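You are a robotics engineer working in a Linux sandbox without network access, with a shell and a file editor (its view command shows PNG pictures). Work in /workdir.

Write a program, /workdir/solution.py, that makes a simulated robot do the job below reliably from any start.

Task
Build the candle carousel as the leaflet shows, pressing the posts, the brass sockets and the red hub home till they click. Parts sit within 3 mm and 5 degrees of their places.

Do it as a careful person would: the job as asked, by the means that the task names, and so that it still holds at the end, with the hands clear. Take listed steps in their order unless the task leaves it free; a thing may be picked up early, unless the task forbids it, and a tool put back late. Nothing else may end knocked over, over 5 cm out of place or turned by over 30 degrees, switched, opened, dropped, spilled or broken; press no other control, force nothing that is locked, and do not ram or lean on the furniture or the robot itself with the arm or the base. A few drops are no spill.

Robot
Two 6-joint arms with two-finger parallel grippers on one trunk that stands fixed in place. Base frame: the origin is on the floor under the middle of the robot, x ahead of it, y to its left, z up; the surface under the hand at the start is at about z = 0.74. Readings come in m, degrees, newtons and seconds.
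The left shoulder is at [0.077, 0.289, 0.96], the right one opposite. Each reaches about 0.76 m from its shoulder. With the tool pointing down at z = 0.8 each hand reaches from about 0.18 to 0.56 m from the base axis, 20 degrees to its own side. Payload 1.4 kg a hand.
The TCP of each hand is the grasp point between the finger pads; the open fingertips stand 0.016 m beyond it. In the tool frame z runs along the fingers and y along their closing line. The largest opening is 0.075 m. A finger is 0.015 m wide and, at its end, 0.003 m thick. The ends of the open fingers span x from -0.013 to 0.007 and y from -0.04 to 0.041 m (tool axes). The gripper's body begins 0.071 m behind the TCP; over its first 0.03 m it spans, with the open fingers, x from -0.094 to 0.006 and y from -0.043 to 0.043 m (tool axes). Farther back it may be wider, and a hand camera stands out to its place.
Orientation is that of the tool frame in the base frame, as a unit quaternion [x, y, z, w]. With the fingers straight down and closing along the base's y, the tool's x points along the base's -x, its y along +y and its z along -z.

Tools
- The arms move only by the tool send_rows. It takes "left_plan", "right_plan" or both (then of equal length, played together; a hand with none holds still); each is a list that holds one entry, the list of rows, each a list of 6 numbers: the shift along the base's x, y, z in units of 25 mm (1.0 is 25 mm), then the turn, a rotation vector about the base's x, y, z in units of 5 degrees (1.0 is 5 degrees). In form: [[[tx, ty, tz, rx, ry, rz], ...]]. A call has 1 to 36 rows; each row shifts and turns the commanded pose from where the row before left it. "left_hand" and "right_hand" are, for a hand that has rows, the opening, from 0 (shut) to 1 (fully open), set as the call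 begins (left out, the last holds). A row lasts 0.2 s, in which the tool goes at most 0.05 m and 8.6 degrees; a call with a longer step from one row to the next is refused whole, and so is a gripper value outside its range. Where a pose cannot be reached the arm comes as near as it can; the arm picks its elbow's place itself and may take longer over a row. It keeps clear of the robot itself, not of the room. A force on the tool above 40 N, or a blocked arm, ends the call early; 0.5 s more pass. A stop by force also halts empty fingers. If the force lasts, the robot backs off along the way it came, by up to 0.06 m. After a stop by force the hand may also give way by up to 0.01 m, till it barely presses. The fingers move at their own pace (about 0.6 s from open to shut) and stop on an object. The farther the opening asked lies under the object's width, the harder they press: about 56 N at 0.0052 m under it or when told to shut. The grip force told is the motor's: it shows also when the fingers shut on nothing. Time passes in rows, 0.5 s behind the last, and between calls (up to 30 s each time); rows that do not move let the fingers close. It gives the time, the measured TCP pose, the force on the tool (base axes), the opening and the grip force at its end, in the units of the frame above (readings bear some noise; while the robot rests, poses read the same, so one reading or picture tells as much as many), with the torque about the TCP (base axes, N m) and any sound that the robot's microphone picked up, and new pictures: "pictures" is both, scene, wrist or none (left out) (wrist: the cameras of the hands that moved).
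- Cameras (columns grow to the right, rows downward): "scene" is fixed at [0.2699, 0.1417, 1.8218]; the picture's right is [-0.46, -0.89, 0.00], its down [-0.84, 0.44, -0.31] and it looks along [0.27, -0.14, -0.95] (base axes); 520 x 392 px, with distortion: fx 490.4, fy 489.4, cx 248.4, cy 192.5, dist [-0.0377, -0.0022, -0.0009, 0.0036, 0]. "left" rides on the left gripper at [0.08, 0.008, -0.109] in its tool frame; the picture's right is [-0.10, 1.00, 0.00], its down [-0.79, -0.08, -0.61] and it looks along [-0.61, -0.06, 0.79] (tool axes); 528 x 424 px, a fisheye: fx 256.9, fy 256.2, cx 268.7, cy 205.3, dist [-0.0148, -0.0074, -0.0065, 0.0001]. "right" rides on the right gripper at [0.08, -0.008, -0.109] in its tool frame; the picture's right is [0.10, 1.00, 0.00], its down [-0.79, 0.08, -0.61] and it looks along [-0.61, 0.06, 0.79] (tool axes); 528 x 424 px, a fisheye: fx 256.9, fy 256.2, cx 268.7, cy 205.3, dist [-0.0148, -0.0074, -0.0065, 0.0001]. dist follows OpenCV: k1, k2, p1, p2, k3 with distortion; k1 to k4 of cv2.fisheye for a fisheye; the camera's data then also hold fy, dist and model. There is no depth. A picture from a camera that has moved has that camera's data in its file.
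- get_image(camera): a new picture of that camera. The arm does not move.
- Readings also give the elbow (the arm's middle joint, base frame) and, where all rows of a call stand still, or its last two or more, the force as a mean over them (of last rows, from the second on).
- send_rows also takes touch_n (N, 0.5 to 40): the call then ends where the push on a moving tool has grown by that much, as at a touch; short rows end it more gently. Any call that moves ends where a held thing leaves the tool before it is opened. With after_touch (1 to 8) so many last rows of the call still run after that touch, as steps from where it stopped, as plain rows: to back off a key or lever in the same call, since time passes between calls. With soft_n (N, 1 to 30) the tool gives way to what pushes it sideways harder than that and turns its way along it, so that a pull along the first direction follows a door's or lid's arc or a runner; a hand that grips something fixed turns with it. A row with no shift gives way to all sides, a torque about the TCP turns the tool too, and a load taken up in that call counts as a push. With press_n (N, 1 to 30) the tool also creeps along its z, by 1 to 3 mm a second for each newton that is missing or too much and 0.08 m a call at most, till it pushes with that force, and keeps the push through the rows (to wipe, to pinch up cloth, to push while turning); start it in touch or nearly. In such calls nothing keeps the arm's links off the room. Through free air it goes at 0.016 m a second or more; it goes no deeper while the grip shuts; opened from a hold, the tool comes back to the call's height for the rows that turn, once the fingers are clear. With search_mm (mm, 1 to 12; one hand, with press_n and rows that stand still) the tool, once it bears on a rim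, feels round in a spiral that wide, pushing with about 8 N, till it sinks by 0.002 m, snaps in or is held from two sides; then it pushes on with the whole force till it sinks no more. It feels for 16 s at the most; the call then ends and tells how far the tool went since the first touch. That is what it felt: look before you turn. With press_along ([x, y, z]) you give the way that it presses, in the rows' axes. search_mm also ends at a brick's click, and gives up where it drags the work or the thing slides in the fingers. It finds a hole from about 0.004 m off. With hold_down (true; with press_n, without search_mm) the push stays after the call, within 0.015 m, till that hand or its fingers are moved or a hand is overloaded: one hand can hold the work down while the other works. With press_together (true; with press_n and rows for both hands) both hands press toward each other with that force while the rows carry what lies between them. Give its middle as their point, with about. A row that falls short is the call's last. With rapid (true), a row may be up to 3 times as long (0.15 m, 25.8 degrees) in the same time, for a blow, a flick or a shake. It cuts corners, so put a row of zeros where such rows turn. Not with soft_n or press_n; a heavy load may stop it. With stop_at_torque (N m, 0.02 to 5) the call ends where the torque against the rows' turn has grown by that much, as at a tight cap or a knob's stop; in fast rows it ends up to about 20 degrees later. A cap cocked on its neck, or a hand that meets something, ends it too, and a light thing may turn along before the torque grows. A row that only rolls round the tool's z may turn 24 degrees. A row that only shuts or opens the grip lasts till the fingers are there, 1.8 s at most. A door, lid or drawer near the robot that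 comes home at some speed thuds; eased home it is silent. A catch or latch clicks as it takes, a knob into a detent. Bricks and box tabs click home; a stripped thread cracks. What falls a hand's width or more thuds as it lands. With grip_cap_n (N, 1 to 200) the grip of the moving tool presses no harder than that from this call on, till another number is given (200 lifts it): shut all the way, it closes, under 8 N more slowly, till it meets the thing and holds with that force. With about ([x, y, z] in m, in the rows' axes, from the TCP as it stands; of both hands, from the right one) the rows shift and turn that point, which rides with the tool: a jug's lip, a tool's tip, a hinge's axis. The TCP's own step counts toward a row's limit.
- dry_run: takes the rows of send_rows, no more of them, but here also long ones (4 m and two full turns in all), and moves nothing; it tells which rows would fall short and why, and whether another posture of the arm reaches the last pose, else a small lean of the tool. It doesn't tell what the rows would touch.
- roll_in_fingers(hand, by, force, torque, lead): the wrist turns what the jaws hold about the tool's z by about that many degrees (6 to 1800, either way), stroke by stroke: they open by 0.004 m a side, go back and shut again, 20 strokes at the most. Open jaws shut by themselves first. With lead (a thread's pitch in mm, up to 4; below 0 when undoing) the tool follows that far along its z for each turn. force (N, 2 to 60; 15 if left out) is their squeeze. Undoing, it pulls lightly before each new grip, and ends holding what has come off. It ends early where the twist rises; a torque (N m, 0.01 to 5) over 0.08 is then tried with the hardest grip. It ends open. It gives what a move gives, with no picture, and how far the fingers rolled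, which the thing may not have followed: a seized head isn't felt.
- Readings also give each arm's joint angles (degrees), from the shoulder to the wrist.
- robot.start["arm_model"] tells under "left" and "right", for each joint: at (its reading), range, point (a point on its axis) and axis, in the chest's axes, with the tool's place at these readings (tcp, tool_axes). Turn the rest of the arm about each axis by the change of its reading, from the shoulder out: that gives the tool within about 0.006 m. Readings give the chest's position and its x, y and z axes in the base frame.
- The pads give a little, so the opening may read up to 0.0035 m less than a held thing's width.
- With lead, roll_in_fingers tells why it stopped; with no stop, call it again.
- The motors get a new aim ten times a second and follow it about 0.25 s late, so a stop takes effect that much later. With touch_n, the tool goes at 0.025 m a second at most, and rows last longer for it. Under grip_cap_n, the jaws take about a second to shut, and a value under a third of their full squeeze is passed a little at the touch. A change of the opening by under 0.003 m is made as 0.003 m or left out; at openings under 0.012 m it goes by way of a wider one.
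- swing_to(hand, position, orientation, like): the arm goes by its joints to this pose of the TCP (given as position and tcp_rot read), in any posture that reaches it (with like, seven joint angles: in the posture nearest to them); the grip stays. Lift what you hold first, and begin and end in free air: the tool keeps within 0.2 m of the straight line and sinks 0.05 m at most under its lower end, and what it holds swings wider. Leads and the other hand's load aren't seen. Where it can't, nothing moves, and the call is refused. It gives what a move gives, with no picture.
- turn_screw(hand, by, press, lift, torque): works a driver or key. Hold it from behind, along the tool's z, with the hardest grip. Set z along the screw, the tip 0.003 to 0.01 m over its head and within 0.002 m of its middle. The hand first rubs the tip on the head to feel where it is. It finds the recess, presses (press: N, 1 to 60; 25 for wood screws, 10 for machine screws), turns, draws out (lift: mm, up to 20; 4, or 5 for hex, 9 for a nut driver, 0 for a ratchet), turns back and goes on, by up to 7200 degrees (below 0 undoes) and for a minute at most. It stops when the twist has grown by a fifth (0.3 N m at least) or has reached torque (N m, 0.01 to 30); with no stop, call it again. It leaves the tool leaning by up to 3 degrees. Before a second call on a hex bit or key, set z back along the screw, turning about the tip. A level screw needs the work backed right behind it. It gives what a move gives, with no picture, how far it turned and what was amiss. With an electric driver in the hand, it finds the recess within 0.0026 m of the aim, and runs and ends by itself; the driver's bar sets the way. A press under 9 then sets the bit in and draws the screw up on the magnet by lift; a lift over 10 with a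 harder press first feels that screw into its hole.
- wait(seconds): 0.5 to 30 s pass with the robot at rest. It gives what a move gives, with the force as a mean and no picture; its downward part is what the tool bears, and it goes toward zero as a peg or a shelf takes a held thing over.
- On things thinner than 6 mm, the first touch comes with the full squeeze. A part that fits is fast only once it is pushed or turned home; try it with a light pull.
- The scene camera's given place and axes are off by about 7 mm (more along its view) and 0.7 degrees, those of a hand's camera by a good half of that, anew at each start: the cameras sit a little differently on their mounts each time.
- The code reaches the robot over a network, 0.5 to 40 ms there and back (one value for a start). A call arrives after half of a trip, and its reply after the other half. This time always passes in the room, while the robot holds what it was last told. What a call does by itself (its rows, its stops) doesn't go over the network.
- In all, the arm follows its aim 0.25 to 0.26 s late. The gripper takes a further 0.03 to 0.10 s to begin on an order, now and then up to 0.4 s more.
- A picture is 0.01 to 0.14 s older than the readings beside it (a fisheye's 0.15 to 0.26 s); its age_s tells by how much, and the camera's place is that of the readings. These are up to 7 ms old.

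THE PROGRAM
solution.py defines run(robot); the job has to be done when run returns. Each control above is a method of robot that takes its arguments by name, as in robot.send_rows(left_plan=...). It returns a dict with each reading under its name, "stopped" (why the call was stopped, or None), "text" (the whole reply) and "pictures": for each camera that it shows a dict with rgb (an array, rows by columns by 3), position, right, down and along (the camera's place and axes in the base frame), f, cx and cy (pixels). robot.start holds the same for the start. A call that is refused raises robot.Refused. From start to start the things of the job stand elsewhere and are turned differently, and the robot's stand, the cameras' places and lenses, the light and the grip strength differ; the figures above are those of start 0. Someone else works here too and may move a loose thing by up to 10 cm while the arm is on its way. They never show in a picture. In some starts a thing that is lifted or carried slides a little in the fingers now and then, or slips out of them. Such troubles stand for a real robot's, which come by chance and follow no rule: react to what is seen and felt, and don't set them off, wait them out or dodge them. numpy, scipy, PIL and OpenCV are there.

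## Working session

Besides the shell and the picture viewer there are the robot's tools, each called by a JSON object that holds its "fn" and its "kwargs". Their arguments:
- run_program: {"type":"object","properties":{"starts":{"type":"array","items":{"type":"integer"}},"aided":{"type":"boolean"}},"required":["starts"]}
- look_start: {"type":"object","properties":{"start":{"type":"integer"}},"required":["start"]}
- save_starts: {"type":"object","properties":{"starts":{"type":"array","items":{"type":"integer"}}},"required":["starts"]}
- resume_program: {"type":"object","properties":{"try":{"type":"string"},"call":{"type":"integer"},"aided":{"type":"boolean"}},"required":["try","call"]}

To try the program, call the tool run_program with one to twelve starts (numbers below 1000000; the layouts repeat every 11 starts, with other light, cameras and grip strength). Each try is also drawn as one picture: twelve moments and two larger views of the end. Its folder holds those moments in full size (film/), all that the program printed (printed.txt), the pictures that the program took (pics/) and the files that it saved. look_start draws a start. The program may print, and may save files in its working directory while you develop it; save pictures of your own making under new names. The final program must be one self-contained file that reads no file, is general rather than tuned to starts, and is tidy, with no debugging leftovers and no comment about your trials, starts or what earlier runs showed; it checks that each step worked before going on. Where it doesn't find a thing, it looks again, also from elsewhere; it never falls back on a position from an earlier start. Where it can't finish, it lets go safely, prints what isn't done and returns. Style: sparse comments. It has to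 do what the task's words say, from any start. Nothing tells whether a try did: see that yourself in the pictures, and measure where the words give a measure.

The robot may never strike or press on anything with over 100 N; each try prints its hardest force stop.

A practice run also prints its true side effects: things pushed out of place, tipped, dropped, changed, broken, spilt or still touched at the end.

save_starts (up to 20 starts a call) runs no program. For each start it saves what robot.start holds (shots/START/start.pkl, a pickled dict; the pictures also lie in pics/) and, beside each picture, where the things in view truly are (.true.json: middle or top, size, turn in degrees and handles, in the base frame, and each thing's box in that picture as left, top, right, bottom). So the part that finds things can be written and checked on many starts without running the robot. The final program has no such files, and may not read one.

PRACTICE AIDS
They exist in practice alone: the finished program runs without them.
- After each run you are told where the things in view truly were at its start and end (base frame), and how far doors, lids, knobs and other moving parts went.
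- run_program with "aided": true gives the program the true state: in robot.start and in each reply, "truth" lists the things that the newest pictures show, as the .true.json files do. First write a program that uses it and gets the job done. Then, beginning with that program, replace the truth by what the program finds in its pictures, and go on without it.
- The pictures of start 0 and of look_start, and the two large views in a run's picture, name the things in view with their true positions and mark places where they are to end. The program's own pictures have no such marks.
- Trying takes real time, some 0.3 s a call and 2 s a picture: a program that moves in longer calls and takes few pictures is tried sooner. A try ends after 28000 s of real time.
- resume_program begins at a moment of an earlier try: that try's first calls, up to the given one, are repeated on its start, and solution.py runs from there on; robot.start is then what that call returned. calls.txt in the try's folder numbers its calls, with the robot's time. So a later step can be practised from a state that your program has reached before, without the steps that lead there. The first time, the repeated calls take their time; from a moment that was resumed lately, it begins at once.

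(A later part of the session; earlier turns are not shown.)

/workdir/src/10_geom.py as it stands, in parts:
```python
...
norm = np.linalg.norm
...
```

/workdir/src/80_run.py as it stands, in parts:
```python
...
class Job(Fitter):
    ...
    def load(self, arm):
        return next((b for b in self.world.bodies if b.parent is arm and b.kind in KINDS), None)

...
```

View /workdir/view/a.png

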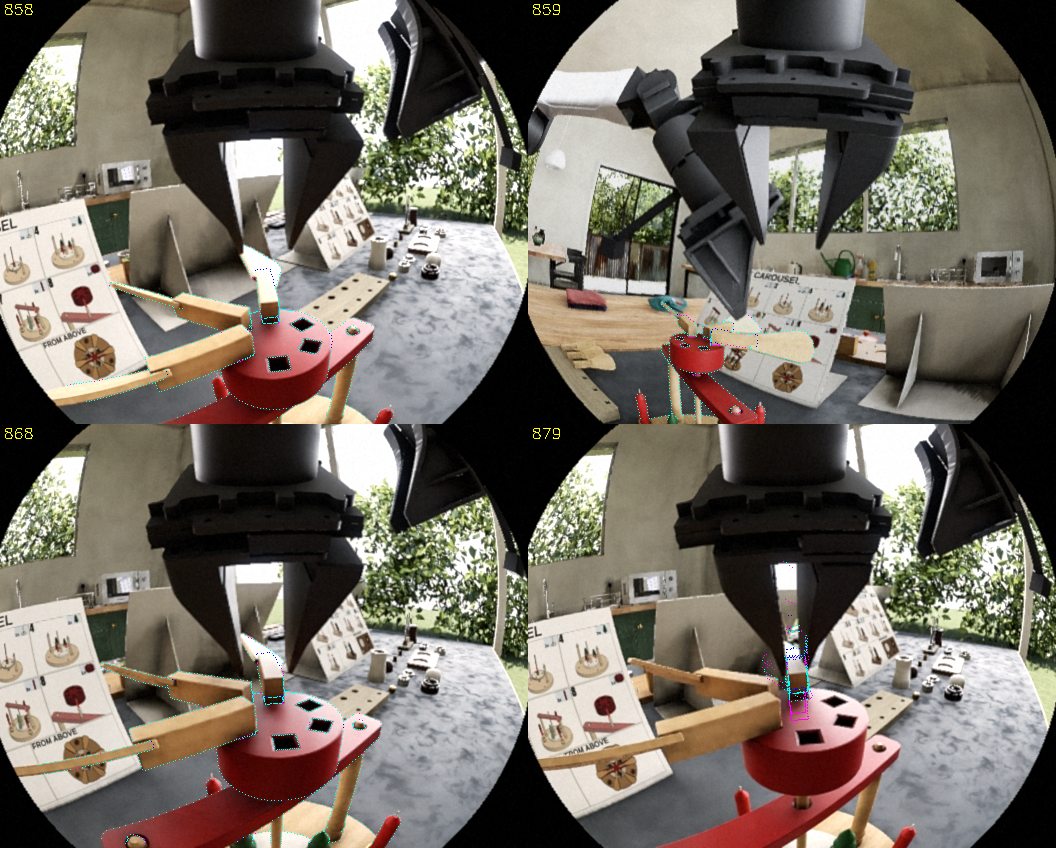

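```bash
cd /workdir/dev; export OMP_NUM_THREADS=1; grep -h "placed vane" ../runs/03[1-6]*/notes.txt | tr -d '[]' | awk '$NF>900{print $6, $7, $8, $NF}' > /tmp/v.txt; python3 -c "
import numpy as np
a=np.loadtxt('/tmp/v.txt'); print(len(a),a.mean(0),a.std(0)); print(np.sort(a[:,0])[-15:], np.sort(a[:,0])[:5]); print(np.sort(a[:,3])[-15:])"; awk '$1>=914 && $1<=1250' ../runs/036_start89/notes.txt | grep -v "guess\|  fit\|route\|outlook" | cut -c1-150 | head -120
```

```text
206 [ 5.74611650e-01 -4.36796117e-01  1.56097087e+00  9.44967476e+02] [1.14581238 0.64329886 0.80693116 1.21509936]
[2.6 2.6 2.6 2.7 2.8 2.8 2.8 2.8 2.8 2.8 3.  3.  3.1 3.2 3.3] [-0.88 -0.82 -0.75 -0.65 -0.65]
[947.1 947.1 947.2 947.2 947.2 947.2 947.2 947.4 947.5 947.5 947.6 947.6
 947.6 947.8 948.2]
914 shifted vane 0.289 0.558
914 shifted vane 0.558 0.732
914 in hand [8.1 -0.9 0.6 0.0 -13.3 0.8] 0.732
914 present [177.1 117.1 57.1 -2.9]
914 aim [-1000.0] 0.37
914 aim [0.60] 0.37
914 aim [3.6] 0.37
914 aim [4.0] 0.37
914 withdraw [-6.2 -6.5 17.9]
916 REPLY None {'heard': 'thud, thud'}
925 find base [0.47 -0.02 0.74] 0.233 [0.274 0.11 0.13 0.312 0.0293 0.529 0.0113 0.504]
925 find base [0.47 -0.02 0.74] 0.58 [0.777 0.0664 0.202 0.775 0.906 0.329 0.577 0.55]
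925 find base [0.47 -0.02 0.74] 0.207 [0.218 0.127 0.0985 0.29 0.0106 0.541 0.02 0.489]
925 find base [0.47 -0.02 0.74] 0.228 [0.276 0.103 0.166 0.113 0.831 0.0608 0.517 0.24]
925 find base [0.47 -0.02 0.74] 0.214 [0.164 0.11 0.11 0.665 0.0103 0.0276 0.256]
925 find base [0.47 -0.02 0.74] 0.237 [0.266 0.095 0.119 0.0801 0.766 0.12 0.519 0.422]
925 find base [0.47 -0.02 0.74] 0.145 [0.253 0.118 0.224 0.245 0.0183 0.015]
925 find base [0.47 -0.02 0.74] 0.159 [0.159 0.187 0.0705 0.0171 0.702 0.0067 0.345 0.108]
925 find base [0.47 -0.02 0.74] 0.155 [0.312 0.0545 0.137 0.508 0.0194 0.0102]
925 find base [0.47 -0.02 0.74] 0.114 [0.308 0.0836 0.0901 0.0372 0.0483 0.0331 0.575 0.00738]
925 find base [0.47 -0.02 0.74] 0.181 [0.37 0.101 0.0705 0.415 0.016 0.0209]
925 find base [0.47 -0.02 0.74] 0.121 [0.266 0.133 0.113 0.0421 0.0495 0.0138 0.0281]
925 find base [0.47 -0.02 0.74] 0.114 [0.25 0.111 0.0709 0.0864 0.0264 0.0228]
926 find base [0.47 -0.02 0.74] 0.218 [0.0754 0.128 0.603 0.00714]
926 find base [0.47 -0.02 0.74] 0.228 [0.172 0.479 0.0138]
926 find base [0.47 -0.02 0.74] 0.241 [0.00334 0.139 0.616 0.0139]
926 find base [0.47 -0.02 0.74] 0.133 [0.169 0.0118]
926 find base [0.47 -0.02 0.74] 0.241 [0.00259 0.131 0.631 0.00622]
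926 find base [0.47 -0.02 0.74] 0.0788 [0.0759 0.0193]
926 find base [0.47 -0.02 0.74] 0.12 [0.00345 0.137 0.0747]
926 find base [0.47 -0.02 0.74] 0.103 [0.118 0.00182]
926 find base [0.47 -0.02 0.74] 0.109 [0.00997 0.143 0.0319]
926 find base [0.47 -0.02 0.74] 0.0835 [0.0492 0.0912 0.0111]
926 find base [0.47 -0.02 0.74] 0.129 [0.0926 0.134 0.167 0.00244 0.00541]
926 find base [0.47 -0.02 0.74] 0.115 [0.00853 0.11 0.127]
926 find base [0.47 -0.02 0.74] 0.114 [0.0561 0.104 0.217 0.00764]
927 find base [0.47 -0.02 0.74] 0.461 [0.76 0.297 0.139 0.0405 0.781 0.639]
927 find base [0.47 -0.02 0.74] 0.445 [0.764 0.276 0.171 0.0336 0.777]
927 find base [0.47 -0.02 0.74] 0.338 [0.73 0.246 0.0664 0.182 0.194]
927 find base [0.47 -0.02 0.74] 0.467 [0.765 0.262 0.169 0.647 0.043 0.749]
927 find base [0.47 -0.02 0.74] 0.329 [0.737 0.207 0.109 0.14 0.0916]
927 find base [0.47 -0.02 0.74] 0.343 [0.754 0.283 0.0364 0.0158 0.411 0.179]
927 find base [0.47 -0.02 0.74] 0.383 [0.75 0.141 0.171 0.239 0.333]
927 find base [0.47 -0.02 0.74] 0.328 [0.747 0.236 0.107 0.000732 0.027 0.069]
927 find base [0.47 -0.02 0.74] 0.376 [0.74 0.134 0.14 0.215 0.329 0.0153]
927 find base [0.47 -0.02 0.74] 0.35 [0.759 0.269 0.117 0.00559 0.205 0.0841]
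927 find base [0.47 -0.02 0.74] 0.336 [0.75 0.181 0.0585 0.14 0.116]
927 find base [0.47 -0.02 0.74] 0.368 [0.752 0.246 0.178 0.0332 0.264 0.14]
927 find base [0.47 -0.02 0.74] 0.345 [0.746 0.232 0.0545 0.0572 0.0536]
927 discovered True 4.14 table [484.1 199.8 752.2] [0.01 -0.33 -0.95]
931 find base [0.47 -0.02 0.74] 0.313 [0.336 0.247 0.0753 0.517 0.36]
931 find base [0.47 -0.02 0.74] 0.239 [0.28 0.245 0.0772 0.08 0.611 0.19 0.0684]
931 find base [0.47 -0.02 0.74] 0.361 [0.289 0.264 0.641 0.294]
931 find base [0.47 -0.02 0.74] 0.424 [0.359 0.212 0.485 0.903 0.642 0.635 0.16 0.379]
931 find base [0.47 -0.02 0.74] 0.273 [0.3 0.2 0.41 0.0663 0.409 0.191]
931 find base [0.47 -0.02 0.74] 0.361 [0.308 0.292 0.306 0.677 0.24 0.411 0.911]
931 find base [0.47 -0.02 0.74] 0.293 [0.281 0.2 0.438 0.0814 0.54 0.105]
931 find base [0.47 -0.02 0.74] 0.365 [0.237 0.2 0.245 0.912 0.599 0.283]
931 find base [0.47 -0.02 0.74] 0.351 [0.288 0.294 0.489 0.482 0.54 0.177]
931 find base [0.47 -0.02 0.74] 0.357 [0.265 0.407 0.204 0.347 0.646 0.594 0.354 0.191]
931 find base [0.47 -0.02 0.74] 0.275 [0.278 0.287 0.201 0.261 0.0499 0.608 0.143 0.141]
931 find base [0.47 -0.02 0.74] 0.284 [0.344 0.143 0.219 0.226 0.665 0.0333 0.364 0.0782]
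931 find base [0.47 -0.02 0.74] 0.345 [0.357 0.239 0.34 0.664 0.0386 0.265]
933 discovered True 11.3 table [484.5 200.3 753.1] [0.02 -0.33 -0.94]
933 present [177.1 117.1 57.1 -2.9]
933 plan vane 45 -1e+03 -1e+03
933 plan vane 9 11.6 10.2
933 plan vane 0 -1e+03 13.7
933 plan vane 9 11.4 10.2
933 plan vane 0 -1e+03 13.6
933 plan vane 9 11.8 10.2
933 plan vane 0 -1e+03 13.8
933 turn over left 3.23 6 4 55.6
949 grip miss [0.3 -3.9 -3.7 2.1 -1.1 0.3]
951 width 0.0087
953 in hand [0.9 -0.0 -2.0 -0.6 -1.2 0.1] 0.857
953 withdraw [-0.0 0.0 4.0]
958 REPLY None {'the left forearm leant on something, up to 8 N': ''}
959 REPLY None {'the left forearm leant on something, up to 7 N': ''}
960 REPLY None {'the left forearm leant on something, up to 4 N': ''}
962 TROUBLE the vane does not get into its place persist _fp fit_part
965 find base [0.47 -0.02 0.74] 0.152 [0.179 0.182 0.112 0.29]
965 find base [0.47 -0.02 0.74] 0.168 [0.21 0.157 0.03 0.233]
965 find base [0.47 -0.02 0.74] 0.213 [0.211 0.17 0.121 0.678]
965 find base [0.47 -0.02 0.74] 0.216 [0.238 0.173 0.143 0.159 0.393]
965 find base [0.47 -0.02 0.74] 0.22 [0.221 0.173 0.133 0.673]
965 find base [0.47 -0.02 0.74] 0.228 [0.274 0.195 0.16 0.148 0.456]
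965 find base [0.47 -0.02 0.74] 0.141 [0.199 0.147 0.0586 0.239 0.151]
965 find base [0.47 -0.02 0.74] 0.229 [0.258 0.157 0.301 0.117 0.314]
965 find base [0.47 -0.02 0.74] 0.146 [0.182 0.135 0.0839 0.29 0.145]
965 find base [0.47 -0.02 0.74] 0.209 [0.219 0.163 0.231 0.0533 0.388]
965 find base [0.47 -0.02 0.74] 0.166 [0.191 0.166 0.0604 0.559 0.0984]
965 find base [0.47 -0.02 0.74] 0.211 [0.216 0.141 0.23 0.141 0.104 0.591]
965 find base [0.47 -0.02 0.74] 0.173 [0.191 0.145 0.0954 0.557 0.0641]
966 find base [0.47 -0.02 0.74] 0.334 []
966 find base [0.47 -0.02 0.74] 0.423 []
966 find base [0.47 -0.02 0.74] 0.187 [0.209]
966 find base [0.47 -0.02 0.74] 0.374 []
966 find base [0.47 -0.02 0.74] 0.275 [0.437]
966 find base [0.47 -0.02 0.74] 0.409 []
966 find base [0.47 -0.02 0.74] 0.159 [0.207]
966 find base [0.47 -0.02 0.74] 0.425 []
966 find base [0.47 -0.02 0.74] 0.233 [0.159]
966 find base [0.47 -0.02 0.74] 0.368 []
966 find base [0.47 -0.02 0.74] 0.182 []
966 find base [0.47 -0.02 0.74] 0.411 []
966 find base [0.47 -0.02 0.74] 0.314 []
967 find base [0.47 -0.02 0.74] 0.25 [0.0494 0.464 0.59]
967 find base [0.47 -0.02 0.74] 0.232 [0.042 0.462 0.587]
967 find base [0.47 -0.02 0.74] 0.161 [0.00728 0.0441 0.391 0.372]
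967 find base [0.47 -0.02 0.74] 0.124 [0.016 0.372]
967 find base [0.47 -0.02 0.74] 0.134 [0.00441 0.0847 0.36]
967 find base [0.47 -0.02 0.74] 0.133 [0.147 0.00532]
967 find base [0.47 -0.02 0.74] 0.15 [0.00468 0.118 0.318]
967 find base [0.47 -0.02 0.74] 0.116 [0.14 0.00673]
967 find base [0.47 -0.02 0.74] 0.0702 [0.0692 0.0258 0.0938 0.0413 0.0139]
967 find base [0.47 -0.02 0.74] 0.119 [0.00602 0.14 0.0115]
967 find base [0.47 -0.02 0.74] 0.0952 [0.00575 0.107 0.058 0.254 0.00103]
967 find base [0.47 -0.02 0.74] 0.129 [0.00487 0.176 0.149]
967 find base [0.47 -0.02 0.74] 0.118 [0.00597 0.158 0.0524 0.116]
```

```bash
cd /workdir/dev; export OMP_NUM_THREADS=1; cat > t61.py <<'EOF'
# placed parts: measured offset against the true height
import glob,pickle,sys,numpy as np
kind=sys.argv[1]; name={'vane':'vane','candle':'small candle','tree':'fir tree','bar':'cross bar','turntable':'turntable'}[kind]; rows=[]
for d in sorted(sum((glob.glob('/workdir/runs/'+p+'*') for p in sys.argv[2:]),[])):
    try: L=pickle.load(open(d+'/log.pkl','rb'))
    except Exception: continue
    for l in open(d+'/notes.txt'):
        w=l.replace('[',' ').replace(']',' ').split()
        if len(w)>3 and w[1]=='placed' and w[2]==kind:
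            n=int(w[0]); x=[float(v) for v in w[3:9]]; p=np.array([float(v) for v in w[10:13]])/1000
            t=[a for i in (n,n-1) for a in L[i][2].get('truth',[]) if a.get('name',a.get('thing'))==name] if isinstance(L[n][2].get('truth'),list) else None
            if not rows and not t: print(L[n][2].get('truth')); sys.exit()
            if not t: continue
            goal=p+([0.036,-0.03,0] if kind=='vane' else 0); a=min(t,key=lambda a:np.linalg.norm(np.array(a['middle'])[:2]-goal[:2]))
            rows.append((d[-11:],n,x,a['middle'][2],p[2]))
z=np.array([r[3] for r in rows]); m=np.array([r[2] for r in rows]); print(len(rows),np.unique(z.round(4),return_counts=True)); print(m.mean(0).round(2),m.std(0).round(2))
for r in rows:
    if abs(r[3]-np.median(z))>0.0006 or r[2][2]>2.7: print(r)
EOF
python3 t61.py vane 033 035 036 | cut -c1-1500
```

```text
Traceback (most recent call last):
  File "/workdir/dev/t61.py", line 14, in <module>
    goal=p+([0.036,-0.03,0] if kind=='vane' else 0); a=min(t,key=lambda a:np.linalg.norm(np.array(a['middle'])[:2]-goal[:2]))
                                                       ~~~^^^^^^^^^^^^^^^^^^^^^^^^^^^^^^^^^^^^^^^^^^^^^^^^^^^^^^^^^^^^^^^^^^^
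  File "/workdir/dev/t61.py", line 14, in <lambda>
    goal=p+([0.036,-0.03,0] if kind=='vane' else 0); a=min(t,key=lambda a:np.linalg.norm(np.array(a['middle'])[:2]-goal[:2]))
                                                                                                  ~^^^^^^^^^^
KeyError: 'middle'
```

```bash
cd /workdir/dev; export OMP_NUM_THREADS=1; python3 -c "
import pickle
L=pickle.load(open('/workdir/runs/036_start89/log.pkl','rb'))
for t in L[859][2]['truth']: print(t)
" | cut -c1-300
```

```text
{'name': 'carousel base', 'centre': [0.464, -0.02, 0.765], 'size': [0.224, 0.224, 0.05], 'yaw': -99.0, 'tilt': 0, 'foot_top_z': [0.74, 0.79]}
{'name': 'turntable', 'centre': [0.465, -0.02, 0.853], 'size': [0.104, 0.104, 0.17], 'yaw': -150.0, 'tilt': 0, 'foot_top_z': [0.768, 0.938]}
{'name': 'fir tree', 'centre': [0.446, 0.012, 0.802], 'size': [0.024, 0.024, 0.062], 'yaw': -95.0, 'tilt': 0, 'foot_top_z': [0.772, 0.833]}
{'name': 'small candle', 'centre': [0.552, -0.035, 0.804], 'size': [0.014, 0.014, 0.071], 'yaw': 68.0, 'tilt': 1, 'foot_top_z': [0.768, 0.839]}
{'name': 'fir tree', 'centre': [0.501, -0.02, 0.802], 'size': [0.024, 0.024, 0.062], 'yaw': -161.0, 'tilt': 0, 'foot_top_z': [0.771, 0.833]}
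{'name': 'small candle', 'centre': [0.424, 0.06, 0.804], 'size': [0.014, 0.014, 0.071], 'yaw': 50.0, 'tilt': 1, 'foot_top_z': [0.768, 0.839]}
{'name': 'fir tree', 'centre': [0.446, -0.053, 0.802], 'size': [0.024, 0.024, 0.062], 'yaw': 141.0, 'tilt': 0, 'foot_top_z': [0.772, 0.833]}
{'name': 'small candle', 'centre': [0.401, -0.087, 0.804], 'size': [0.014, 0.014, 0.071], 'yaw': 32.0, 'tilt': 2, 'foot_top_z': [0.768, 0.84]}
{'name': 'cross bar', 'centre': [0.465, -0.021, 0.9], 'size': [0.19, 0.026, 0.012], 'yaw': 81.0, 'tilt': 0, 'foot_top_z': [0.894, 0.906]}
{'name': 'vane', 'centre': [0.37, 0.376, 0.766], 'size': [0.106, 0.038, 0.037], 'yaw': 16.0, 'tilt': 2, 'foot_top_z': [0.746, 0.787]}
{'name': 'vane', 'centre': [0.383, 0.333, 0.766], 'size': [0.106, 0.038, 0.037], 'yaw': 16.0, 'tilt': 2, 'foot_top_z': [0.746, 0.787]}
{'name': 'vane', 'centre': [0.396, 0.29, 0.766], 'size': [0.106, 0.038, 0.037], 'yaw': 16.0, 'tilt': 2, 'foot_top_z': [0.746, 0.787]}
{'name': 'vane', 'centre': [0.514, -0.066, 0.946], 'size': [0.106, 0.038, 0.037], 'yaw': -43.0, 'tilt': 2, 'foot_top_z': [0.926, 0.967]}
{'name': 'vane', 'centre': [0.529, -0.001, 0.946], 'size': [0.106, 0.038, 0.037], 'yaw': 17.0, 'tilt': 2, 'foot_top_z': [0.926, 0.967]}
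{'name': 'vane', 'centre': [0.48, 0.045, 0.947], 'size': [0.106, 0.038, 0.037], 'yaw': 77.0, 'tilt': 2, 'foot_top_z': [0.926, 0.967]}
{'name': 'turned post', 'centre': [0.452, -0.098, 0.83], 'size': [0.019, 0.019, 0.16], 'yaw': 17.0, 'tilt': 0, 'foot_top_z': [0.75, 0.91]}
```

```bash
cd /workdir; wc -l src/*.py; cat src/70_job.py
```

```text
   222 src/10_geom.py
    65 src/20_parts.py
   249 src/30_world.py
   328 src/40_see.py
   373 src/50_arm.py
   359 src/60_bench.py
   474 src/70_job.py
   318 src/80_run.py
  2388 total
# ---------------------------------------------------------------- taking and fitting

BEST_PLACE = np.array([0.46, -0.01])
SPIN_AT = {'tree': np.array([0, 0, 17.5]) * MM, 'vane': np.array([14, 0, 15]) * MM}


def grips_for(kind, pitches=range(24, 62, 2), rolls=(0,), backs=(0,)):
    """Tool poses in a part's frame: as the fingers come, once they have squared the part, and how each is liked."""
    best, options = 28 if kind.press else 38, []
    for (i, at), pitch, roll, back in product(enumerate(kind.grips), pitches, rolls if kind.turns else (0,), backs):
        tool, square = tool_turn(0.0, pitch * DEG) @ pose(-PAD - UP * (kind.back + back * MM)), 90 * round(roll / 90)
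        dislike = 0.06 * min(abs(pitch - best), 40) + 0.5 * i + 0.2 * back + 0.04 * abs(roll - square)
        options.append((*(place(*at) @ pose(turn=(r * DEG, 0, 0)) @ tool for r in (roll, square)), -dislike * MM))
    return [np.array(column) for column in zip(*options)]


def lying_grips(kind):
    return grips_for(kind, range(24, 74, 4), (0, -15, 15, -30, 30), (0, 2.5, 5))


def trailed(T, handle, shift):
    """Where the base ends when a point of it is drawn along: it swings in behind that point like a trailer."""
    for _ in range(10):
        at, lever = apply(T, handle), T[:3, :3] @ handle * [1, 1, 0]
        T = pose(at + shift / 10, 0.08 * np.cross(lever, shift) / (lever @ lever + 0.075 ** 2)) @ shifted(T, -at)
    return T


class Fitter(Bench):
    """The handling of one part."""

    def __init__(self, robot):
        super().__init__(robot)
        self.pressed, self.drawn_to, self.refusals = set(), None, 0

    # -------------------------------------------------------- planning

    def rate(self, arm, part, at, grips, rise, fitting=False, press=False, span=60):
        """For each grip, the best of the part's equal turns at a pose: its merit and the part's pose."""
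        kind = KINDS[part.kind]
        bearing = heading(at[:3, 3] - arm.chain.points[0]) - heading(at[:3, 0])
        turns = np.array(kind.turns or np.arange(-span, span + 1, 10))
        spots = at @ pose(turn=np.outer(turns * DEG + (0 if kind.turns else bearing), UP))
        tools = (spots[None] @ grips[:, None]).reshape(-1, 4, 4)
        merit, k = np.full(len(tools), -1.0), np.flatnonzero(tools[:, 2, 2] < -0.2)
        if len(k):
            (q, reach), (high, high_reach) = arm.posture(tools[k]), arm.posture(backed(tools[k], rise))
            commands = q - arm.error(q)
            reach = np.min([reach, high_reach, (arm.leeway(commands) / (2 * MM) + 1) * DEG], 0)
            ease = -0.003 * np.abs(q[:, 4] - np.pi / 2) - 0.008 * ramp(high[:, 2], 60 * DEG, 20 * DEG)
            if fitting:
                # A stretched arm cannot be moved finely.
                reach = np.minimum(reach, q[:, 2] - (22 if part.kind == 'vane' else 37) * DEG)
                ease -= 0.014 * (part.kind == 'vane') * ramp((high - arm.error(high))[:, 2], 46 * DEG, 35 * DEG)
            if press:
                # The command of a hard push lies far beyond the tool.
                reach = np.minimum(reach, 72 * DEG - q[:, 3])
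                ease -= 0.4 * np.maximum(0.012 - arm.leeway(commands + arm.give(arm.chain.jacobian(q), -28 * UP)), 0)
            ease -= 0.005 * ramp(reach, 12 * DEG, 3 * DEG)
            k, q, high, ease = (a[reach > 3 * DEG] for a in (k, q, high, ease))
        if len(k):
            with left_out(part, self.fence):
                gaps = [arm.room(q + (high - q) * t, kind.opening, cap=0.016) for t in (0, 0.5, 1)]
            merit[k] = ease + np.min(gaps, 0) + 0.3 * np.mean(gaps, 0)
        merit = merit.reshape(len(grips), -1)
        points = apply(inverse(grips), np.vstack([s.balls[:, :3] for s in part.solids]))
        own = np.min([s.distance(points).min(1) for s in arm.solids], 0)
        return np.minimum(merit.max(1), own + 0.005), spots[merit.argmax(1)]

    def plan(self, arm, part, goal, press=False):
        """The grip, in the part's frame, that leaves most room where the part is and at its goal; and that room."""
        kind, lying = KINDS[part.kind], part.pose()[2, 2] < 0.97
        (grips, held, liking), span = (lying_grips(kind), 180) if lying else (grips_for(kind), 60)
        taking, spots = self.rate(arm, part, part.pose(), grips, 0.03, span=span)
        fitting, k = np.full(len(grips), -1.0), (taking >= -5 * MM) & (overhang(part, held) < (0 if press else 1))
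        k[taking.argmax()] |= not k.any()
        fitting[k] = self.rate(arm, part, goal, held[k], kind.depth + 0.015, True, press)[0]
        taking = np.minimum(taking, 4 * MM if lying else 1)
        i = (np.minimum(taking, fitting) + 0.2 * (taking + fitting) + liking).argmax()
        note('plan', part.kind, i, taking[i] * 1000, fitting[i] * 1000)
        return inverse(part.pose()) @ spots[i] @ grips[i], min(taking[i], fitting[i])

    def firm(self, part):
        return overhang(part, inverse(part.local())) < 2.5 * MM

    def aim(self, arm, part, host, seat):
        """The seat, turned to suit the grip that the hand has; None if no turn suits it."""
        kind, grip = KINDS[part.kind], inverse(part.local())
        ahead = place(yaw=0 if kind.turns else -heading(-grip[:3, 0]) / DEG)
        press = kind.press and host.rides_on(self.base)
        merit, spots = self.rate(arm, part, host.pose() @ seat, (ahead @ grip)[None], kind.depth + 0.015, True, press)
        note('aim', merit * 1000, grip[2, 0])
        # The camera has to see the part from the side.
        if merit[0] > -6 * MM and grip[2, 0] < -0.1 and (self.firm(part) or not press):
            return inverse(host.pose()) @ spots[0] @ ahead

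    def way_in(self, arm, poses):
        """Postures for these tool poses, led by the roomy one from which a straight line goes to the first."""
        q, reach = arm.posture(np.array(poses))
        if reach.min() < -2 * DEG:
            raise Trouble(f'the {arm.side} arm cannot reach that far')
        return np.vstack([arm.way_out(q[0], arm.room), q])

    # -------------------------------------------------------- taking

    def grasp(self, arm, part, grip):
        kind, home = KINDS[part.kind], self.root(part)
        fallen = home is part and not self.stands(part)

        def above(height):
            return backed(part.pose() @ grip, height)

        arm.withdraw()
        arm.set_width(kind.opening)
        self.go(arm, self.way_in(arm, [above(0.022), above(0)]))
        self.look(arm.side, part)
        seen = self.shares.get(part, 0.4)
        arm.line(above(0.022))
        self.look(arm.side, part)
        if max(seen, self.shares.get(part, 0.5)) < (0.45 if fallen else 0.3):
            self.lose(part)
            raise Trouble(f'the {part.kind} is not in its place')
        arm.settle(above(0.02), PAD, np.array([1, 1, 0.2, 0.05, 0.05, 0.05]), 2 * MM)
        arm.line(above(0.001), 0.03)
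        for height in (0, 1.5 * MM, 3 * MM):
            self.look(arm.side, part)
            arm.settle(above(height), PAD, np.array([1, 1, 0.7, 0.04, 0.04, 0.04]), 1 * MM)
            note('grip miss', arm.miss(above(0), PAD) * U)
            held = inverse(arm.pose()) @ part.pose()
            arm.set_width(0)
            note('width', arm.width)
            if abs(arm.width + MM - kind.width) < (3 * MM if home is not part else 0.5 * kind.width + 2 * MM):
                break
            arm.set_width(kind.opening)
            home.loosen(spread(2, 0, 0, 1))
            if fallen:
                self.lose(part)
            if fallen or height > 2 * MM:
                raise Trouble(f'the {part.kind} was not gripped')
        # The pads centre the part and square it to themselves.
        spot = min((np.array(at[:3]) * MM for at in kind.grips), key=lambda at: norm(at - apply(grip, PAD)))
        across = np.round(0.72 * grip[:3, 1]) if kind.turns else held[1, :3] * [1, 1, 0]
        square = pose(turn=np.cross(held[:3, :3] @ unit(across), [0, 1, 0])) @ held
        part.put(arm, shifted(square, apply(held, spot) * [1, 0, 1] - apply(square, spot)),
                 spread(0, 0, 0, 3 * (part.kind in HOLE_PERIOD)))
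        self.slide(part)
        self.refusals = 0
        if home is not part:
            home.loosen(spread(2, 0, 0, 1))

    def draw_vane(self, arm, part, seat):
        """Eases a vane's peg out of the rack. A drooping vane jams there, so its blade is raised first."""
        rack, start, peg = self.things['rack'], arm.pose(), part.pose() @ place(z=-8)
        for tilt in (3, 4.5, 2, 3.5, 5.5):
            upright = peg @ pose(turn=(0, -tilt * DEG, 0)) @ inverse(peg) @ start
            arm.line(shifted(upright, UP * MM), 0.01, free=False)
            arm.line(shifted(upright, UP * 0.013), 0.015, free=False)
            saved, spot = self.world.save(), apply(inverse(rack.pose()), peg[:3, 3])
            rack.loosen(spread(3, 4, 2, 2))
            self.fit(self.shot(arm.side), rack.group())
            rise = apply(rack.pose(), spot)[2] - peg[2, 3]
            self.world.restore(saved)
            note('drawn', tilt, rise * 1000, arm.miss(upright, PAD) * U)
            if rise < 4 * MM:
                return
            arm.line(start, 0.015, free=False)
        self.release(arm, part, rack, seat)
        raise Trouble('the vane sticks in the rack')

    def take(self, arm, part, grip):
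        source, seat = part.parent, part.local()
        self.grasp(arm, part, grip)
        height = arm.pose()[2, 3] + max(0.032, (KINDS[part.kind].depth + 0.01) * source.rides_on(self.base))
        if source is self.things['rack']:
            self.draw_vane(arm, part, seat)
        arm.line(shifted(arm.pose(), UP * (height - arm.pose()[2, 3])), 0.03, free=False)
        self.look(arm.side, part)
        note('in hand', self.world.x[part.k] * U, self.shares.get(part))

    # -------------------------------------------------------- fitting

    def jostle(self, host, amount=1.0):
        """Allows for the host's having been touched."""
        self.root(host).loosen(spread(1, 0, 0, 0.5) * amount)
        if host.rides_on(self.turntable):
            self.turntable.loosen(spread(0.2, 0, 0.4, 3) * amount)

    def release(self, arm, part, host, seat):
        kind = KINDS[part.kind]
        part.put(host, seat, spread(0.5, 3, 2, 4 if part.kind in HOLE_PERIOD or kind.turns else 0))
        arm.set_width(kind.opening)
        self.jostle(host, 2)
        arm.line(shifted(arm.pose(), UP * 0.032), 0.04)

    def insert(self, arm, part, host, seat, entered=False):
        """Brings a held part to its seat and lets go of it there, or a little short of it if it binds."""
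        kind, watched = KINDS[part.kind], False
        weights, press = np.array([1, 1, 0, 0.015, 0.015, kind.lever]), kind.press and host.rides_on(self.base)

        def goal(height):
            return shifted(host.pose() @ seat, UP * height) @ inverse(part.local())

        def tip():
            return apply(part.local(), UP * kind.tip)

        def miss(height):
            return arm.miss(goal(height), tip())

        def look(both):
            self.world.focus = apply(host.pose() @ seat, UP * (kind.tip + kind.depth + 0.005))
            self.look(arm.side, host, part)
            seen = self.shares.get(part, 0)
            if both and watched:
                if part.parent is arm:
                    self.slide(part, 0.4)
                self.glance(arm.other.side, host, part)
            return max(seen, self.shares.get(part, 0))

        def hover(gate, height):
            back = arm.fall(tip())[:3] * [1, 1, 0] * min(height, 8 * MM)
            arm.line(shifted(goal(gate + height), -back), 0.03, free=miss(gate)[2] < -2 * MM)

        def line_up(gate, bias):
            for i in range(5):
                look(both=i % 2 == 0)
                off = miss(gate - 0.7 * MM)
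                aside = norm((off + arm.fall(tip()) * off[2] + np.r_[bias, 0, 0, 0]) * weights)
                note('hover', off * U, aside * 1000)
                if aside > 5 * MM or norm(off[3:5]) > 2.5 * DEG or not 1.5 * MM < -off[2] < 10 * MM:
                    hover(gate, 13 * MM)
                    hover(gate, 5 * MM)
                    continue
                arm.settle(shifted(goal(gate - 0.7 * MM), bias), tip(), weights, 0.45 * MM, falling=True)
                if aside < 1.1 * MM:
                    break
            off = miss(gate)
            return -0.012 < off[2] < 0 and norm((off + arm.fall(tip()) * off[2])[:2]) < 3.5 * MM

        def over_hole():
            return norm(miss(0)[:2]) < 8 * MM

        def push(force):
            """A part that the hand holds askew binds in its hole, so the push leans toward the hole's axis."""
            aside = miss(0)[:3] * [1, 1, 0]
            if over_hole() and not arm.clicked:
                arm.push(tip(), 0.2 * force * ramp(norm(aside), 0.7 * MM, 3.5 * MM) * unit(aside) - force * UP)

        def enter(gate):
            note('aligned', (miss(gate) + arm.fall(tip()) * (miss(gate)[2] - 0.7 * MM)) * U, miss(gate)[2] * 1000)
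            arm.dip(tip(), (4.5 if gate == kind.gates[-1] else 9) * MM - miss(gate)[2])
            note('dip', miss(gate) * U)
            if miss(gate)[2] < 3 * MM and self.firm(part):
                arm.wiggle(tip())
                note('wiggle', miss(gate) * U)
            for force in (19, 27) if press else (8,):
                if (1 if force > 20 else 0) * MM < miss(gate)[2] < 3.5 * MM and self.firm(part):
                    push(force)
                    note('pushed', miss(gate) * U)
            self.jostle(host)
            return arm.clicked or miss(gate)[2] > 3.5 * MM and over_hole()

        def pass_gate(gate):
            for attempt in range(7):
                hover(gate, 5 * MM)
                bias = np.array(polar((0.5 + 0.15 * attempt) * (attempt > 1), 137 * attempt, 0)[:3]) * MM
                if line_up(gate, bias) and enter(gate):
                    return
                self.slide(part, 0.4)
                arm.line(shifted(arm.pose(), UP * max(miss(gate)[2] + 0.012, 0)), 0.03, free=False)
                if press and not self.firm(part):
                    break
            raise Trouble(f'the {part.kind} does not go in')

        def bring_home():
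            if not arm.clicked and not (press and part.kind == 'socket'):
                arm.line(goal(-1.5 * MM), 0.015, free=False)
            note('down', miss(0) * U)
            for force in (19, 25, 30, 35) if press else ():
                push(force)
            for _ in range(2):
                if not press and miss(0)[2] < -1 * MM:
                    arm.wiggle(tip())
            note('seated', miss(0) * U, self.world.x[part.k] * U)
            allowed = 3.5 * MM if part.kind == 'vane' else kind.gates[-1] - 3 * MM if press else 0.6 * kind.gates[-1]
            if -miss(0)[2] > allowed or not over_hole():
                raise Trouble(f'the {part.kind} does not go home')

        if not entered:
            above = kind.depth + 0.015
            way = self.way_in(arm, [goal(height) for height in (above, 0, max(above, 0.032), above - 0.01)])
            mouth = apply(host.pose() @ seat, UP * (kind.tip + kind.depth))
            marks = mouth + np.array([(0, 0, 2), (0, 0, 6), (12, 0, 8), (-12, 0, 8), (0, 12, 8), (0, -12, 8)]) * MM
            watched = self.watch(arm.other, marks, part, way)
            self.go(arm, way)
            self.slide(part, 0.5)
            look(both=False)
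            if norm(miss(above)[:3]) > 0.02:
                arm.line(goal(above))
                look(both=False)
        arm.clicked = False
        try:
            for gate in () if entered else kind.gates:
                pass_gate(gate)
            # A part that has slid to the fingertips would be squeezed out by a push; it is gripped anew in its hole.
            if self.firm(part) or not press:
                bring_home()
        except Trouble:
            if not (press and arm.clicked):
                self.refusals += 1
                raise
        short = 0 if arm.clicked else max(-miss(0)[2], 0)
        if press and (arm.clicked or entered and self.firm(part) and short < 2 * MM):
            self.pressed.add(part)
        self.release(arm, part, host, shifted(seat, UP * short / 2))
        seen = look(both=True)
        note('placed', part.kind, self.world.x[part.k] * U, seen, part.pose()[:3, 3] * 1000)
        if seen < 0.35 and not (press and arm.clicked):
            self.lose(part)

    def press_again(self, arm, part, host, seat):
        """Takes a new grip on a part that stands in its hole without having clicked, and presses it."""
        self.grasp(arm, part, self.plan(arm, part, host.pose() @ seat, True)[0])
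        yaw = heading((inverse(host.pose()) @ part.pose())[:3, 0])
        self.insert(arm, part, host, pose(seat[:3, 3], UP * yaw), entered=True)

    def sits(self, part, host, holes):
        """Whether a part is seen to sit in one of these places, and was pressed home if it has to be."""
        if not part.known or part.parent is not host:
            return False
        if KINDS[part.kind].press:
            return part in self.pressed
        T = part.local()
        return any(norm(T[:3, 3] - np.array(hole[:3]) * MM) < 3.2 * MM for hole in holes) and T[2, 2] > np.cos(5 * DEG)

    def vacant(self, host, seats, part):
        taken = [b.local()[:3, 3] for b in host.group() if b.parent is host and b is not part]
        return [seat for seat in seats
                if all(norm(t[:2] - seat[:2, 3]) > 8 * MM or abs(t[2] - seat[2, 3]) > 0.02 for t in taken)]

    def gaps(self, points, apart_from):
        """How far each point is from all that stands on the table."""
        bodies = [b for b in self.world.bodies if b.present() and b.rides_on(self.table) and not b.rides_on(apart_from)]
        return np.min([s.distance(apply(inverse(b.pose()), points)) for b in bodies for s in b.solids if s.hides], 0)

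    # -------------------------------------------------------- turning the work to the hands

    def draw_base(self):
        """Slides the base, by its pin or by a part pressed into it, to where both arms reach all of it well."""
        if self.drawn_to is None or norm(self.base.pose()[:3, 3] - self.drawn_to) > 0.03:
            for _ in range(3):
                plan = self.plan_drag(self.arms['right'])
                if plan is None:
                    break
                self.drag(self.arms['right'], *plan)
            self.drawn_to = self.base.pose()[:3, 3]

    def plan_drag(self, arm):
        """The handle, the grip on it and the shift that do most good; None if none does much."""
        base, start = self.base, self.base.pose()

        def gap(middles):
            return self.gaps(middles + UP * 0.01, base) - base.solids[0].radius

        offsets = np.stack(np.meshgrid(*[np.linspace(-0.08, 0.08, 33)] * 2), -1).reshape(-1, 2)
        shifts = np.c_[BEST_PLACE + offsets - start[:2, 3], np.zeros(len(offsets))]
        gaps = gap(start[:3, 3] + np.linspace(0, 1, 9)[:, None, None] * shifts)
        least = min(gaps[0, 0] - MM, 0.012)
        cost = norm(offsets * [1.5, 1], axis=1) + 2 * np.maximum(0.04 - gaps[-1], 0) + (gaps.min(0) < least)
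        wanted, options = shifts[cost.argmin()] * (cost.min() < 1), []

        def fault(T):
            return norm((T - start)[:3, 3] - wanted) + 0.15 * max(abs(wrap(heading(T[:3, 0]))) - 10 * DEG, 0)

        handles = [b for b in self.pressed if b.parent is base] if self.turntable.parent is base else [self.pin]
        for handle, shift in product(handles, (wanted, wanted / 2)):
            end = trailed(start, handle.local()[:3, 3], shift)
            if fault(start) - fault(end) > 0.02 and gap(end[None, :3, 3])[0] > least:
                grips = grips_for(KINDS[handle.kind])[0]
                merit, spots = self.rate(arm, handle, handle.pose(), grips, 0.03)
                q, reach = arm.posture(shifted(spots @ grips, shift))
                with supposed(base, self.table, self.level(end)), left_out(handle, self.fence):
                    merit = np.where(reach > 3 * DEG, np.minimum(merit, arm.room(q, KINDS[handle.kind].opening)), -1)
                note('draw', shift * 1000, handle.kind, merit.max() * 1000, fault(start), fault(end))
                if merit.max() > 0:
                    grip = inverse(handle.pose()) @ (spots @ grips)[merit.argmax()]
                    options.append((fault(end) - 3 * min(merit.max(), 6 * MM), (handle, grip, shift)))
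        return min(options, key=lambda option: option[0])[1] if options else None

    def drag(self, arm, handle, grip, shift):
        base, seat = self.base, handle.local()
        self.grasp(arm, handle, grip)
        start, held_at, goal = base.pose(), handle.pose()[:3, 3], shifted(arm.pose(), shift)
        try:
            for force in (2, 7, 12):
                if arm.miss(goal, PAD)[:3] @ unit(shift) > 0.012:
                    arm.line(goal, 0.03, free=False, force=force * unit(shift))
            arm.send(np.linspace(arm.command, arm.idle(arm.q), 4)[1:])
        finally:
            end = trailed(start, seat[:3, 3], (handle.pose()[:3, 3] - held_at) * [1, 1, 0])
            base.put(self.table, self.level(end), spread(4, 0.2, 0.1, 6), seat)
            handle.put(base, seat, spread(0.2, 0.2, 0.3, 0))
        arm.set_width(KINDS[handle.kind].opening)
        arm.line(shifted(arm.pose(), UP * 0.032), 0.04)
        self.look(arm.side, base)
        note('base now', self.world.x[base.k] * U, base.pose()[:3, 3] * 1000, heading(base.pose()[:3, 0]) / DEG)

    def spin(self, arm, host, turn, ideal):
        """Turns the turntable by up to `turn`, with the open fingers either side of a tree or a vane."""
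        rotor, handles = self.turntable, [b for b in host.group() if b.parent is host and b.known and b.kind in SPIN_AT]
        if not handles:
            return False
        kind, point = KINDS[handles[0].kind], SPIN_AT[handles[0].kind]
        opening = kind.width + (0.009 if host is rotor else 0.016)

        def tools(angle, k):
            spots = np.array([apply(h.pose(), point) for h in handles]) - host.pose()[:3, 3]
            yaw = ideal + np.pi * (host is rotor) + share[k] * (wrap(heading(spots[which[k]].T) - ideal) + angle)
            pads = host.pose()[:3, 3] + apply(pose(turn=UP * angle), spots[which[k]])
            return shifted(tool_turn(yaw, pitch[k]), pads) @ pose(-PAD)

        radius = norm(apply(handles[0].local(), point)[:2])
        lag = np.sign(turn) * (0.7 * (opening - kind.width) + 2 * MM) / radius
        options = np.meshgrid(range(len(handles)), np.arange(40, 62, 5) * DEG, (0.3, 0.5, 0.7))
        which, pitch, share = (a.ravel() for a in options)
        alive, least, nominal, reached = np.arange(len(which)), np.ones(len(which)), rotor.nominal, 0
        for angle in np.linspace(0, turn + lag, int(abs(turn + lag) / (6 * DEG)) + 2):
            q, reach = arm.posture(np.concatenate([tools(angle, alive), shifted(tools(angle, alive), UP * 0.025)]))
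            rotor.nominal = nominal @ pose(turn=UP * angle)
            with left_out(self.fence):
                gaps = np.where(reach > 4 * DEG, arm.room(q, opening, cap=0.01), -1).reshape(2, -1).min(0)
            rotor.nominal = nominal
            if gaps.max() < 2 * MM:
                break
            least[alive] = np.minimum(least[alive], gaps)
            alive, reached = alive[gaps >= 2 * MM], angle
        note('spin', turn / DEG, reached / DEG, lag / DEG, least[alive].max() * 1000)
        if abs(reached) < abs(lag) + 12 * DEG:
            return False
        k = alive[[(least[alive] + 0.002 * share[alive]).argmax()]]
        self.park(arm.other)
        arm.withdraw()
        arm.set_width(opening)
        self.go(arm, self.way_in(arm, [shifted(tools(0, k)[0], UP * 0.025)]))
        self.look(arm.side, host)
        arm.line(shifted(tools(0, k)[0], UP * 0.025))
        self.look(arm.side, host)
        arm.settle(shifted(tools(0, k)[0], UP * 0.025), PAD, np.array([1, 1, 0.2, 0.05, 0.05, 0.05]), 1.5 * MM)
        arm.line(tools(0, k)[0], 0.03)
        arm.glide(np.concatenate([tools(reached * t, k) for t in eased(abs(reached) / (25 * DEG))]))
        arm.line(tools(reached - 0.7 * lag, k)[0], 0.02)
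        rotor.put(rotor.parent, rotor.local() @ pose(turn=UP * (reached - lag)), spread(0.3, 0.3, 0.5, 7))
        self.jostle(host)
        arm.line(shifted(arm.pose(), UP * 0.028), 0.04)
        self.look(arm.side, host)
        note('spun', self.world.x[rotor.k] * U)
        return True

    def present(self, arm, part, host, holes):
        """Turns one of the empty holes to where the arm reaches it well, and gives its seat."""
        if len(holes) == 1:
            return place(*holes[0])
        if host is self.turntable:
            ideal, slack, limit = heading(self.base.pose()[:3, 0]) + 175 * DEG, 35 * DEG, 60 * DEG
        else:
            ideal, slack, limit = heading(host.pose()[:3, 3] - arm.chain.points[0]) - 8 * DEG, 15 * DEG, 40 * DEG
        seats = self.vacant(host, [place(*hole) for hole in holes], part)
        for spins_left in range(3 * (part.parent is not arm), -1, -1):
            turns = np.array([wrap(ideal - heading(host.pose()[:3, :3] @ (s[:3, 3] * [1, 1, 0]))) for s in seats])
            i = (np.abs(turns) - 0.3 * turns * (np.abs(turns) > limit)).argmin()
            note('present', turns / DEG)
            if abs(turns[i]) < slack or not spins_left or not self.spin(arm, host, turns[i], ideal):
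                return seats[i]
```

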